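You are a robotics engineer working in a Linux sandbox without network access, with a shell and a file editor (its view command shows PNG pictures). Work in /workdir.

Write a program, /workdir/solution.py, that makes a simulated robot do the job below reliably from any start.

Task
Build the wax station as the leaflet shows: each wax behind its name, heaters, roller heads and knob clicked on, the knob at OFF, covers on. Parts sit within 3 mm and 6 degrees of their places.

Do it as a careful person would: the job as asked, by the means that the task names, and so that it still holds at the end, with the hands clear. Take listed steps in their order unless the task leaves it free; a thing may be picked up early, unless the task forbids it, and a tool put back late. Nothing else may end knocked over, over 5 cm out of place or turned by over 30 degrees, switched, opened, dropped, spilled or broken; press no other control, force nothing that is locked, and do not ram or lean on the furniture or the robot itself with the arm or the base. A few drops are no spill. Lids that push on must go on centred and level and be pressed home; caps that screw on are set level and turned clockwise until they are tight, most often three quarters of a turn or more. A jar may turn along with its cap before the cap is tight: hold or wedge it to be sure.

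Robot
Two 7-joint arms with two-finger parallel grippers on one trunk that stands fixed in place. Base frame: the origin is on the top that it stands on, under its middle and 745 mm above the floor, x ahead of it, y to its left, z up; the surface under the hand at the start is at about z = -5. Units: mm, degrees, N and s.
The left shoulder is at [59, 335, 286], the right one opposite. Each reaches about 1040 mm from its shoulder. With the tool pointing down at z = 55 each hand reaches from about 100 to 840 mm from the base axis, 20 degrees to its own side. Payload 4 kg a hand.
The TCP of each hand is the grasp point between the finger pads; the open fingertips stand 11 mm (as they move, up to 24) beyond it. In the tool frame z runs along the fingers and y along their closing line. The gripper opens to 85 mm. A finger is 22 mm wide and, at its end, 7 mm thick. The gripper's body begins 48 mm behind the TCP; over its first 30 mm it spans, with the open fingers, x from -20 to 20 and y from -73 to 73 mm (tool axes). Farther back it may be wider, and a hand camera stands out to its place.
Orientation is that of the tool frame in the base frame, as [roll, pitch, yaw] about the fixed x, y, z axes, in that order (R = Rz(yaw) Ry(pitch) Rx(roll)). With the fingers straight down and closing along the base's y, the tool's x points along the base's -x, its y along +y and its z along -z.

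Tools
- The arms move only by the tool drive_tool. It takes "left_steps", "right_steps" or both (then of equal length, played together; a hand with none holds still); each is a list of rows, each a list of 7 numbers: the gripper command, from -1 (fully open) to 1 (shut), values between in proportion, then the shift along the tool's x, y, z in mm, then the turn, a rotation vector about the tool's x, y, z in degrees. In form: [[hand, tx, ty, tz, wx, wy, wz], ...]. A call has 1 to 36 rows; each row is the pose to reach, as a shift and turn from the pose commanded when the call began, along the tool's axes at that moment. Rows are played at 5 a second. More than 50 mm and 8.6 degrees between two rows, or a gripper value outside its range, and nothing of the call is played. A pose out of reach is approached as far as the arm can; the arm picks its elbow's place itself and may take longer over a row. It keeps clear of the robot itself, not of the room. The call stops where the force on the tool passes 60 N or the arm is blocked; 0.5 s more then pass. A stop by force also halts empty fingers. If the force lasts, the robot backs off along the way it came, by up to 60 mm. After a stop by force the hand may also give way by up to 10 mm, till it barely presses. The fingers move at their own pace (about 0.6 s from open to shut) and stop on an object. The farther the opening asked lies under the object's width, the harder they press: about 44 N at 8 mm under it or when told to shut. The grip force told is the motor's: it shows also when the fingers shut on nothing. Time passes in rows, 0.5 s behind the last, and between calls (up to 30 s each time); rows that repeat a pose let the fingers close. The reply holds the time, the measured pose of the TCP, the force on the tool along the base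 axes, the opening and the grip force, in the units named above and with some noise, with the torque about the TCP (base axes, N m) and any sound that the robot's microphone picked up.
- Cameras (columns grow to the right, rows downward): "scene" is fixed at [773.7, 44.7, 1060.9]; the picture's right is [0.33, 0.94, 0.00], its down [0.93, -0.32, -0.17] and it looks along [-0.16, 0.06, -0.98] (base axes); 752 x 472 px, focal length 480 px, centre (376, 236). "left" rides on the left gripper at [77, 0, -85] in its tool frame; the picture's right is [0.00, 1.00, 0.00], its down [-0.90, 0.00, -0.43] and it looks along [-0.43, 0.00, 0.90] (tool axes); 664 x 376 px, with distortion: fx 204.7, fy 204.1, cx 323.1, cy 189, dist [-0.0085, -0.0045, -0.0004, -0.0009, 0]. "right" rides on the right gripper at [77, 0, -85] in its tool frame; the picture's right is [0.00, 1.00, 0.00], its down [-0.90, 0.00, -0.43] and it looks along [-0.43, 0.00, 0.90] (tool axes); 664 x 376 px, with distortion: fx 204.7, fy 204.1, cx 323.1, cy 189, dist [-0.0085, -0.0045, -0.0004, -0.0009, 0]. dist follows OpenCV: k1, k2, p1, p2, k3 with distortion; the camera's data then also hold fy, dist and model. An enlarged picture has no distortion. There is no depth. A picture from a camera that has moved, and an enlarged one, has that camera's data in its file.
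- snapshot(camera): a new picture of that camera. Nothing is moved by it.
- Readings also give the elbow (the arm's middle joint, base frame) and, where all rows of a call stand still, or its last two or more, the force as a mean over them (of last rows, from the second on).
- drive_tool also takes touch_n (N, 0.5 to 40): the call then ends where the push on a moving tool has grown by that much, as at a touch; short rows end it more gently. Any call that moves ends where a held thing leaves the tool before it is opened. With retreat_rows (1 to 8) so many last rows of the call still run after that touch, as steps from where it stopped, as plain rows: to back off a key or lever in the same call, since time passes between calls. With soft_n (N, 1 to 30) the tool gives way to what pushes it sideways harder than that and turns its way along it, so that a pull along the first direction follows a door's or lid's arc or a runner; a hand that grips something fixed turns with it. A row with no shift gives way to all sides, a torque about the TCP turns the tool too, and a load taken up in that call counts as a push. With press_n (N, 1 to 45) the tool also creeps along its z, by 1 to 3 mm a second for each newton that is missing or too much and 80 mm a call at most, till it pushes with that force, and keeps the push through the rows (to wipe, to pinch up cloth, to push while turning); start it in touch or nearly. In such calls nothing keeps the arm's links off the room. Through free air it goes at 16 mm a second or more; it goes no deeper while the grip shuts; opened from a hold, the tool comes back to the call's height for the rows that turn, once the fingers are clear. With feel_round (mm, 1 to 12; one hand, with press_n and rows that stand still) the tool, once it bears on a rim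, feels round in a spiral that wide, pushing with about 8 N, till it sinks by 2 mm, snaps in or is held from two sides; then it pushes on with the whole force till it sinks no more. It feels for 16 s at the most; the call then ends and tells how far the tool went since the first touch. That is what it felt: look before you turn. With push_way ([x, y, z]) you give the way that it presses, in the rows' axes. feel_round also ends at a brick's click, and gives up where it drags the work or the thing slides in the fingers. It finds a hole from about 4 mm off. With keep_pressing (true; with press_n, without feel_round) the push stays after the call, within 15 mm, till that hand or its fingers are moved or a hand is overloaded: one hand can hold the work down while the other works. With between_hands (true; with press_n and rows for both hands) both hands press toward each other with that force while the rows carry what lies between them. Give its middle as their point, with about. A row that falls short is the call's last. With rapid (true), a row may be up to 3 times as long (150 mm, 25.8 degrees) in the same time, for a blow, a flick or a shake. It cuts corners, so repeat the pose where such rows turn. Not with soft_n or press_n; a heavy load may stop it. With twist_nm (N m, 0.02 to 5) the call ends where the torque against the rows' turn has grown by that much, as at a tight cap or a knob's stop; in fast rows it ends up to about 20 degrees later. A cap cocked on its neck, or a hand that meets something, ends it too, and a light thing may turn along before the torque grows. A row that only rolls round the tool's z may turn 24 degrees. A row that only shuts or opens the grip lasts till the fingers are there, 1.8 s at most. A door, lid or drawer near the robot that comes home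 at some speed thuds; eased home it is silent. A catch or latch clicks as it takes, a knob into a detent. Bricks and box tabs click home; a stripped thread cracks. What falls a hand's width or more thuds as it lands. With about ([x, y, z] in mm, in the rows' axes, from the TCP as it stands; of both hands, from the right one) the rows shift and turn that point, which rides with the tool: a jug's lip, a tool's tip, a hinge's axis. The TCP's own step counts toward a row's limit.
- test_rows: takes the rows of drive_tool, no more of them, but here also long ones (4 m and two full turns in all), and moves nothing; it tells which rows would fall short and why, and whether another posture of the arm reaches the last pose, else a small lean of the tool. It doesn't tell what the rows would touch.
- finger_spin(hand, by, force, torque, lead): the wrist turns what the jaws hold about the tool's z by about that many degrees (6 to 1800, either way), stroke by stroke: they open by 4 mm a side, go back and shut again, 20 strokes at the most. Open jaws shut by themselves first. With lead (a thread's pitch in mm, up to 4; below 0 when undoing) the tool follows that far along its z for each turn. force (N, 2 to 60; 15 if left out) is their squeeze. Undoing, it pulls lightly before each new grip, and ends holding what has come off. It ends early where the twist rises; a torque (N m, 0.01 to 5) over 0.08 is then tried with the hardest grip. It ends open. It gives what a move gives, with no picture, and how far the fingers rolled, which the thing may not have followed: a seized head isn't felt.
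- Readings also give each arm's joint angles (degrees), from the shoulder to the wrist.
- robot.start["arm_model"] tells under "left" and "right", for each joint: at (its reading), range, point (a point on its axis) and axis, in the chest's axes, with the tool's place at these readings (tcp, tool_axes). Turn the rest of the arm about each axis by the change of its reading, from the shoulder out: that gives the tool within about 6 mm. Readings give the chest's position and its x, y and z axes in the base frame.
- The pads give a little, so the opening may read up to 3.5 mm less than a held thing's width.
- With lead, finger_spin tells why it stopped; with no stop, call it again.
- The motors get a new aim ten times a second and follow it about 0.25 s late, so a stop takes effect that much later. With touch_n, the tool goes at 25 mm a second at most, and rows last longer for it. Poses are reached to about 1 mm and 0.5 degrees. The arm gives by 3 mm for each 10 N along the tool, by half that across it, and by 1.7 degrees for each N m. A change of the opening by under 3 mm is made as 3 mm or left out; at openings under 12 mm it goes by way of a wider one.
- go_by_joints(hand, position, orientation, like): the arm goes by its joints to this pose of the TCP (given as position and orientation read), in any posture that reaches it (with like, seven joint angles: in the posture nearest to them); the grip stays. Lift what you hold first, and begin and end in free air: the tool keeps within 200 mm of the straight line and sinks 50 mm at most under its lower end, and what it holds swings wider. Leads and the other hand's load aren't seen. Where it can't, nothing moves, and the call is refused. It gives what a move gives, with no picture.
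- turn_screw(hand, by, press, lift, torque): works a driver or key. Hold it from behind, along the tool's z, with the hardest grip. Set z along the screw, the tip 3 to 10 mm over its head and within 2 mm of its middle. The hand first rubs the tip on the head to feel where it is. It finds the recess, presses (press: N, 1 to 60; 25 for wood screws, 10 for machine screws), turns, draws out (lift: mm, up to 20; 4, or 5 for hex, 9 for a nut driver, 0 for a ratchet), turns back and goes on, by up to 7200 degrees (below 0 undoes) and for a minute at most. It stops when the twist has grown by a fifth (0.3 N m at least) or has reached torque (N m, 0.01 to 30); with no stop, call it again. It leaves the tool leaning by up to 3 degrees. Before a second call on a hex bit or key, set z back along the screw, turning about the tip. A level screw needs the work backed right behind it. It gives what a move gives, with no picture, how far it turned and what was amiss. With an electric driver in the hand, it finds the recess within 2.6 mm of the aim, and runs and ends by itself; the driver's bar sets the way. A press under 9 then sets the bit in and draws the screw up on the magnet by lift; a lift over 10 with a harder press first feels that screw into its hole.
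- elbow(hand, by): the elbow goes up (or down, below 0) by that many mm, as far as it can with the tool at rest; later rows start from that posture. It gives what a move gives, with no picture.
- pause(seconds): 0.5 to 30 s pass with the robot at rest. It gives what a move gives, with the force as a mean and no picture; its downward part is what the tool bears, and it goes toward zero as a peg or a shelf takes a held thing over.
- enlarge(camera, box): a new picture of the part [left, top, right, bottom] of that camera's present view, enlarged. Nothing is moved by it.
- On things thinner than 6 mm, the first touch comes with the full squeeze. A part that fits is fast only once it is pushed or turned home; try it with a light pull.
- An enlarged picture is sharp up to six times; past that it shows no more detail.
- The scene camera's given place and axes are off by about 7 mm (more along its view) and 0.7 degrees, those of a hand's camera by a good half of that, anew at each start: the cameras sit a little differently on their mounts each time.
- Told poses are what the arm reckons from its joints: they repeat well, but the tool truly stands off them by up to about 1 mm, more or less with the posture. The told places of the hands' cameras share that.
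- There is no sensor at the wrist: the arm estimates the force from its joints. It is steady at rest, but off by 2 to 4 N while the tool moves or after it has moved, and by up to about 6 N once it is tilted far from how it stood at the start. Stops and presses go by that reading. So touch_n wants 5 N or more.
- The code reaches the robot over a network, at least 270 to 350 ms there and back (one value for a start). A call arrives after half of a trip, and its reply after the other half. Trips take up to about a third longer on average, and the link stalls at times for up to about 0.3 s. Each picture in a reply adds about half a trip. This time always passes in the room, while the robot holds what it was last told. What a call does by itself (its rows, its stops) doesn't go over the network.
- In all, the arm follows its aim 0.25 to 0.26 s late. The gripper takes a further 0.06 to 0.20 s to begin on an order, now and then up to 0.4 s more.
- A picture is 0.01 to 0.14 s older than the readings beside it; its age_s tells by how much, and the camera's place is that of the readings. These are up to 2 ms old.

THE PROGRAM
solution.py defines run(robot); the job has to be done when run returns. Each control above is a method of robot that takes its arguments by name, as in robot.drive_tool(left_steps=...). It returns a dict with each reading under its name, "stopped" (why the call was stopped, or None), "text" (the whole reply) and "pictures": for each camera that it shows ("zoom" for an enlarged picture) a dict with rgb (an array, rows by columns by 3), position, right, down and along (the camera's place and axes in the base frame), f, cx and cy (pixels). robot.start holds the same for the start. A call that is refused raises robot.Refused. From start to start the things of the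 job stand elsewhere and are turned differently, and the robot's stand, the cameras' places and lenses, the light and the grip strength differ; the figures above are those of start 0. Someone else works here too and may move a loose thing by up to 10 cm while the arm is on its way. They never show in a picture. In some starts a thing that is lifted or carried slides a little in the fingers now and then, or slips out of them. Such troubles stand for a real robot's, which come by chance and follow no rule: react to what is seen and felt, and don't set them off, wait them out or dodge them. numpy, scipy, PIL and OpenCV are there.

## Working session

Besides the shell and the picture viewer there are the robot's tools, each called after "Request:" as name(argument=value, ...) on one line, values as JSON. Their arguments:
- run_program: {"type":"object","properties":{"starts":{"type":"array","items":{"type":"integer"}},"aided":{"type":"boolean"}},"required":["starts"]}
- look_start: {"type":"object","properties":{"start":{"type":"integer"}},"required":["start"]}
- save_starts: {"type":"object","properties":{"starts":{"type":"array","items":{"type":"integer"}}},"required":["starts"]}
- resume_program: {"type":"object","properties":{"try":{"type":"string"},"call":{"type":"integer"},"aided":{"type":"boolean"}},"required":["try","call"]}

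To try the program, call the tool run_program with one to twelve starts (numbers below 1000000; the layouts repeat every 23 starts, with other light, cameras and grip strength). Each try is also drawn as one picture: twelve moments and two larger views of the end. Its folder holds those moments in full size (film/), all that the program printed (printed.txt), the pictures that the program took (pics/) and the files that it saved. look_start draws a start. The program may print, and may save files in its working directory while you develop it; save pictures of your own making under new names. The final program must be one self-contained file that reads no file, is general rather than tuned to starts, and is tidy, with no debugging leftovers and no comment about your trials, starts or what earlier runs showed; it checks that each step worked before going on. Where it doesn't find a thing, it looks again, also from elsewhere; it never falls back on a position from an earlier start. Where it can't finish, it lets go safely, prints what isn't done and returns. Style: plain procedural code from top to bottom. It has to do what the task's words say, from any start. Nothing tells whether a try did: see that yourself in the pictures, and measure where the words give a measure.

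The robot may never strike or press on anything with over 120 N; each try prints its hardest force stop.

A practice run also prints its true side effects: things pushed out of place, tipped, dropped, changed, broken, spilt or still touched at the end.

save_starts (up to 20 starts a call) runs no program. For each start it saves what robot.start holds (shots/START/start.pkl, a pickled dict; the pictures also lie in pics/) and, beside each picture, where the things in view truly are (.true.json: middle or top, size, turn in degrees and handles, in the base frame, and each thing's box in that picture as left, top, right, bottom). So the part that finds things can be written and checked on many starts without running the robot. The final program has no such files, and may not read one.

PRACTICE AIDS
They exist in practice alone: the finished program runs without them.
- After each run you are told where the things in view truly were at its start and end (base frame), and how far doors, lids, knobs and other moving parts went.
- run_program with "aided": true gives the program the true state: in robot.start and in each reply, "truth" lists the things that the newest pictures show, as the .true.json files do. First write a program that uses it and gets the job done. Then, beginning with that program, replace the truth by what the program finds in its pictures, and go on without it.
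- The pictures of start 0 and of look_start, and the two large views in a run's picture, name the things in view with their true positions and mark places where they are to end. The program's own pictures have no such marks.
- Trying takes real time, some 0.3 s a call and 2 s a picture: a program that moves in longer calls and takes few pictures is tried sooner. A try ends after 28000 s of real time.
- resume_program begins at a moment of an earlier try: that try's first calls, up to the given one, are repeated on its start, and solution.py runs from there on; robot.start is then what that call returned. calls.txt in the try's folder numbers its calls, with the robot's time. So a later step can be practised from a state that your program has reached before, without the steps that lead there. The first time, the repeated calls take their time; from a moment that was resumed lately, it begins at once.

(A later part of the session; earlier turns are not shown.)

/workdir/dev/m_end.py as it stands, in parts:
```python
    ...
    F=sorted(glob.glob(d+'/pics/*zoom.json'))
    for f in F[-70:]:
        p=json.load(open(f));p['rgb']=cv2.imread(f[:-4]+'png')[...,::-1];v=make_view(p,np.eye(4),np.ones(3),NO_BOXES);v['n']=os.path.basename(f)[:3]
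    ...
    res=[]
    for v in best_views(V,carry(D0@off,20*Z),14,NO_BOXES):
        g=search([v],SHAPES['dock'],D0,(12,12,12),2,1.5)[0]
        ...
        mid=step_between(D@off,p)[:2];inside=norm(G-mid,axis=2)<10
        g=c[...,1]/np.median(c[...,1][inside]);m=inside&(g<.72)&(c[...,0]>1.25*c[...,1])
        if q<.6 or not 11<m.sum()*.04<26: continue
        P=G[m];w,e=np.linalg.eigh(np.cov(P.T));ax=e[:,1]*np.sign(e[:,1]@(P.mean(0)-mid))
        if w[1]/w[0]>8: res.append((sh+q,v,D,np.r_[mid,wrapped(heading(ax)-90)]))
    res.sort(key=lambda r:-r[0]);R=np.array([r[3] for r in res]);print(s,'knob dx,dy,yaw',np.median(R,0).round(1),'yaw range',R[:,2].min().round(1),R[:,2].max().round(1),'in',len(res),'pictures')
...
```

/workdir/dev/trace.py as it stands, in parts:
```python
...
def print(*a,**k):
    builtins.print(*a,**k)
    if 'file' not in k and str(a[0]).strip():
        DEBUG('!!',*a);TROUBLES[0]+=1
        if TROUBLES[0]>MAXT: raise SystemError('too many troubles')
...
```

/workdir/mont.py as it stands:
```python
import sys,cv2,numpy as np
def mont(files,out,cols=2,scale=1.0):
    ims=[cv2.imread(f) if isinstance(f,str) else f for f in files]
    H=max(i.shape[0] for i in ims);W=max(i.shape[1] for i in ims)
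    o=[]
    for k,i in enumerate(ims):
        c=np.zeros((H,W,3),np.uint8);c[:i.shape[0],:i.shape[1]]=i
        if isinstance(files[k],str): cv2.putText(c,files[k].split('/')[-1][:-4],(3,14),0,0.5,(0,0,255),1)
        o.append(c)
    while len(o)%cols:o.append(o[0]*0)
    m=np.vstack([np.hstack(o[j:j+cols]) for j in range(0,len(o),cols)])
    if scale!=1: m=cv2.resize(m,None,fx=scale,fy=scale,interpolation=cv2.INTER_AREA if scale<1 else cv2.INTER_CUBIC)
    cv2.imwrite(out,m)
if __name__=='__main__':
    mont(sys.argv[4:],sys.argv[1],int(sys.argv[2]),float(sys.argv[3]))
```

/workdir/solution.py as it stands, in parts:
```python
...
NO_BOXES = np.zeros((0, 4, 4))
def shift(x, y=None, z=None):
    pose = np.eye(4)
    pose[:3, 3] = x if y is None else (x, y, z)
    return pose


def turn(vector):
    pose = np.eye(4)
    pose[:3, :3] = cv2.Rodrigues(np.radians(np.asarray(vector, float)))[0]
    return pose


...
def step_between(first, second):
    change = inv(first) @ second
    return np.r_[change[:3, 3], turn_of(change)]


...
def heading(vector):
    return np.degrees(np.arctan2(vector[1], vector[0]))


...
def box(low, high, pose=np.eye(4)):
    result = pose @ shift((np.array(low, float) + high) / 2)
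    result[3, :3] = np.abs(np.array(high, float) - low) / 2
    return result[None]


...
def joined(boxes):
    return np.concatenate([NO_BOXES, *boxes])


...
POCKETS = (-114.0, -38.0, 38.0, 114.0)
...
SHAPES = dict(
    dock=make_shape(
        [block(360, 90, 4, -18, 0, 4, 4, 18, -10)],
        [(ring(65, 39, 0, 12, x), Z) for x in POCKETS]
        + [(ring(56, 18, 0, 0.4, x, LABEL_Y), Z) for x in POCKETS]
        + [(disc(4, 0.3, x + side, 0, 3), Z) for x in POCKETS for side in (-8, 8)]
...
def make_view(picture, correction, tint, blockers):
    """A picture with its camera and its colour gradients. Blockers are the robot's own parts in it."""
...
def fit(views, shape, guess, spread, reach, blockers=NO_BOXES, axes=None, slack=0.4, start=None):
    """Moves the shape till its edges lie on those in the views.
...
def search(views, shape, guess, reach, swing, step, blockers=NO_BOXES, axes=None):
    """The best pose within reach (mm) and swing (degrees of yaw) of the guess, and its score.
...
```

```bash
cd /workdir && sed -i 's/for f in F\[-70:\]:/for f in F[34:]:/; s/carry(D0@off,20\*Z),14,NO_BOXES/carry(D0@off,20*Z),26,NO_BOXES/; s/if q<.6 or not/if q<.6 or sh<.55 or behind_boxes(carry(p,disc(20,20)),v["pose"][:3,3],placed(D@inv(D0),stacks)).mean()>.3 or not/' dev/m_end.py && python3 dev/m_end.py 031 1002:513,-206,502,22,63 1008:496,-180,512,47,68 1010:496,-90,472,137,63 1014:484,-189,508,38,70 1016:480,-179,500,48,68 1017:499,-99,493,129,63 1018:640,-217,497,-39,66 1019:582,-404,564,-177,62 1020:466,-204,491,22,65 1021:642,-181,498,-4,61 1022:514,-98,495,129,63 2>&1 | grep -v -i -E 'warning|g=c'
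cat > /tmp/h2.py <<'EOF'
exec(open('/workdir/dev/util.py').read())
f='/workdir/runs/031_start1021/pics/599_zoom.json';p=json.load(open(f));p['rgb']=cv2.imread(f[:-4]+'png')[...,::-1];v=make_view(p,np.eye(4),np.ones(3),NO_BOXES)
D0=shift(570,-92.5,18)@turn([0,0,heading((-144,177))]);B=joined([box((x-32,-19,0),(x+32,19,147),D0) for x in POCKETS])
g=search([v],SHAPES['dock'],D0,(12,12,12),2,1.5,B)[0];D,q=fit([v],SHAPES['dock'],g,(3,3,4,.4,.4,.7),2,B,slack=.05)
S=D@shift(114,0,117);h,s=fit([v],SHAPES['head'],S,(3,3,4,.3,.3,3),2,slack=.05);print('azure head off its seat',step_between(S,h),q,s)
EOF
python3 /tmp/h2.py; md5sum solution.py runs/031_start1022/solution.py runs/030_start1000/solution.py; grep -n '#' solution.py | grep -v -- '-----' | cut -c1-150
```

```text
  return _methods._mean(a, axis=axis, dtype=dtype,
  ret = ret.dtype.type(ret / rcount)
1002 knob dx,dy,yaw [ 0.4 -0.1 -0.2] yaw range -1.2 0.6 in 8 pictures
1008 knob dx,dy,yaw [0.  0.1 1.5] yaw range 1.0 2.0 in 2 pictures
Traceback (most recent call last):
  File "/workdir/dev/m_end.py", line 24, in <module>
    res.sort(key=lambda r:-r[0]);R=np.array([r[3] for r in res]);print(s,'knob dx,dy,yaw',np.median(R,0).round(1),'yaw range',R[:,2].min().round(1),R[:,2].max().round(1),'in',len(res),'pictures')
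                                                                                                                              ~^^^^^
IndexError: too many indices for array: array is 1-dimensional, but 2 were indexed
azure head off its seat [-1.46 -0.59  1.82  0.01 -0.05  0.61] 0.9750611466000751 0.7776522919616715
c1072a7ab92152aacd6878b610dafbab  solution.py
c1072a7ab92152aacd6878b610dafbab  runs/031_start1022/solution.py
c1072a7ab92152aacd6878b610dafbab  runs/030_start1000/solution.py
16:# Geometry. A pose is a 4 x 4 matrix. A box is the pose of its middle with its half sizes in the
17:# unused last row, so that many boxes fit in one array.
149:# Shapes: convex solids and printed marks, turned into points along their edges.
233:# The kit. A part's frame is at the middle of its foot, x along its length, z up. The dock's frame
234:# is on its plate amid the four pockets, x toward the knob, y toward the word OFF.
245:               purple=(331, 26, 0.12), teal=(178, 16, 0.3))  # hue, its range, least saturation
290:# Pictures, and fitting a shape's edges to them.
537:# The robot's body: where its links are, and what it can reach.
637:# Driving the robot. A step that goes wrong raises RuntimeError; the main loop then recovers.
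758:# Ways through free air.
924:# Finding the dock, truing the cameras on it, and finding what stands round it.
1022:# Finding the parts, however they stand or lie. A way of lying is given by what is up in the
1023:# part's own frame.
1032:SIDE_ANGLES = dict(knob=(90, 105), heater=(90,), wax=(90, 76, 104), head=(130, 90), cover=(90,))  # likeliest first
1220:# Choosing a hand and a grasp, and a spot to stand a part on when it cannot be fitted as it lies.
1240:        if kind == "knob":  # The pads have to reach past the axis of a round part.
1482:# Picking up, setting down and fitting.
1485:ENTRIES = dict(knob=10, heater=12, wax=73, head=8, cover=55)  # how far over its seat a part begins to engage
1486:FIRST_STOPS = dict(knob=6, heater=7, wax=6, head=9.5, cover=5)  # a part that stops higher than this has caught on a rim
1864:# The job.
2091:        for seat in covers:  # They only rest on the heaters, so each is checked once more at the end.
```

View /workdir/pics/end_031b.png

```text
The path /workdir/pics/end_031b.png does not exist. Please provide a valid path.
```

```bash
cd /workdir && python3 - <<'EOF'
s=open('dev/m_end.py').read()
s=s.replace("g=c[...,1]/np.median(c[...,1][inside]);m=inside&(g<.72)&(c[...,0]>1.25*c[...,1])","g=c[...,0]-c[...,1];g-=np.median(g[inside]);m=inside&(g>max(.5*g[inside].max(),15))").replace("11<m.sum()*.04<26","11<m.sum()*.04<34").replace("w[1]/w[0]>8","w[1]/w[0]>6")
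open('dev/m_end.py','w').write(s)
EOF
python3 dev/m_end.py 031 1002:513,-206,502,22,63 1008:496,-180,512,47,68 1010:496,-90,472,137,63 1014:484,-189,508,38,70 1016:480,-179,500,48,68 1017:499,-99,493,129,63 1018:640,-217,497,-39,66 1019:582,-404,564,-177,62 1020:466,-204,491,22,65 1021:642,-181,498,-4,61 1022:514,-98,495,129,63 2>&1 | tail -12
```

```text
1002 knob dx,dy,yaw [ 0.4 -0.1 -0.4] yaw range -1.1 0.1 in 8 pictures
1008 knob dx,dy,yaw [0.  0.1 0.9] yaw range 0.5 1.4 in 2 pictures
1010 knob dx,dy,yaw [-0.1 -0.3 -0.8] yaw range -0.8 -0.8 in 1 pictures
1014 knob dx,dy,yaw [ 0.3  0.1 -0. ] yaw range -0.4 0.0 in 3 pictures
1016 knob dx,dy,yaw [ 0.3  0.  -1.5] yaw range -2.1 -1.0 in 4 pictures
1017 knob dx,dy,yaw [ 0.3 -0.1 -0.2] yaw range -1.4 -0.0 in 3 pictures
1018 knob dx,dy,yaw [ 0.4 -0.3  0.3] yaw range -0.9 4.7 in 3 pictures
1019 knob dx,dy,yaw [ 0.5  0.2 -0.2] yaw range -0.4 0.5 in 4 pictures
1020 knob dx,dy,yaw [ 0.3 -0.   0.4] yaw range -0.6 3.0 in 6 pictures
1021 knob dx,dy,yaw [ 0.5 -0.1 -0.1] yaw range -1.0 0.4 in 7 pictures
1022 knob dx,dy,yaw [ 0.3 -0.  -0.8] yaw range -0.9 -0.1 in 5 pictures
```

View /workdir/pics/end_031b.png

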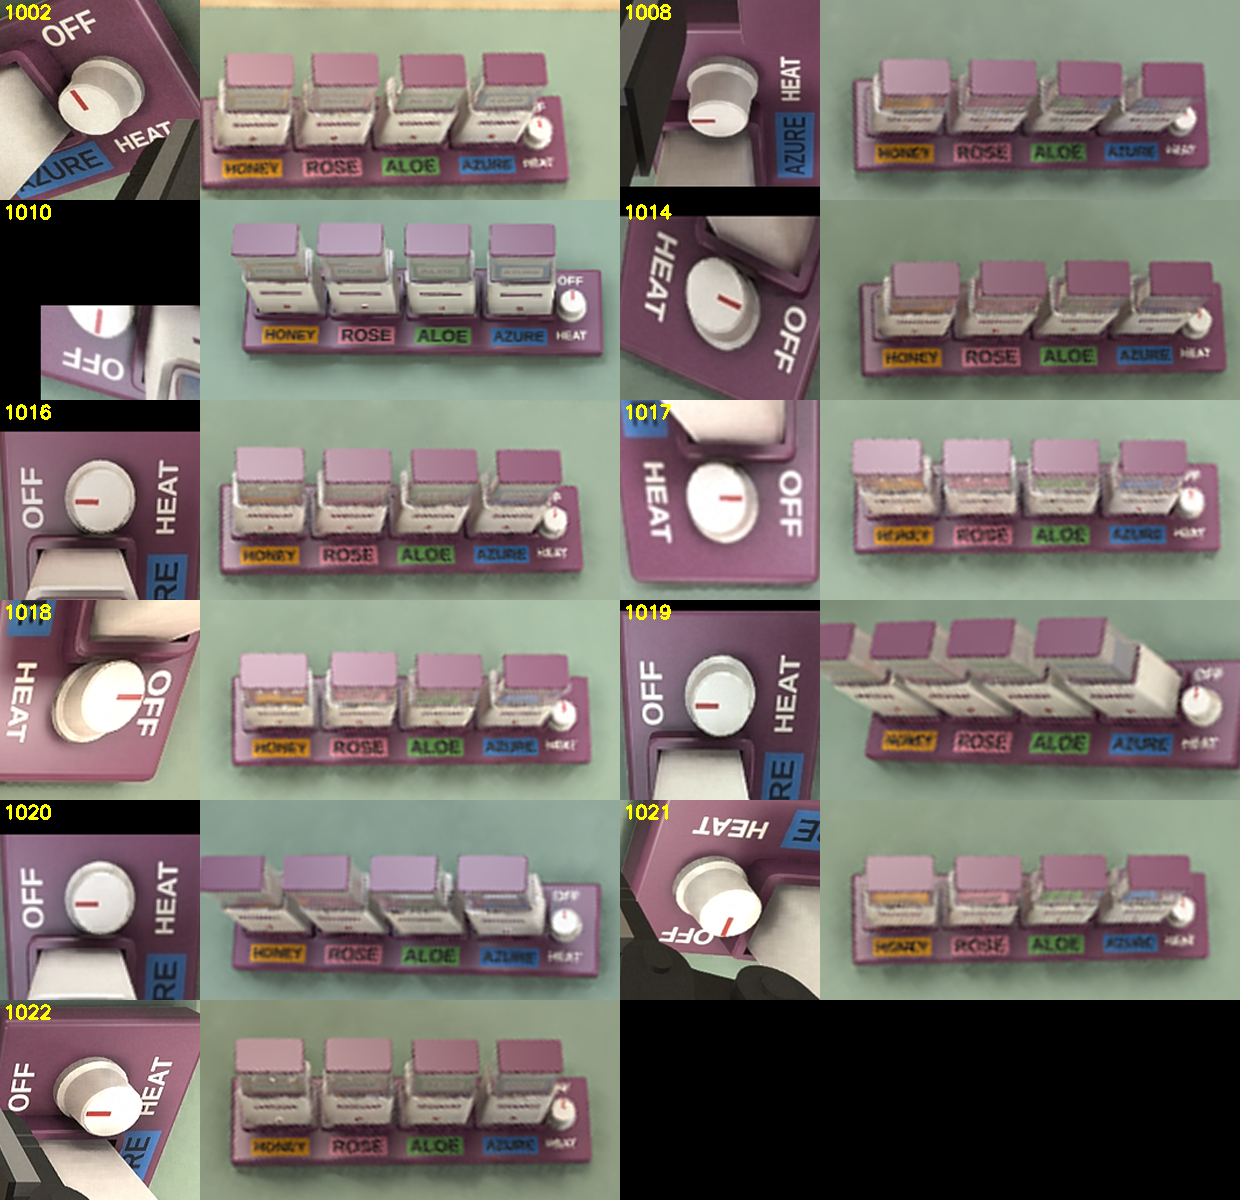

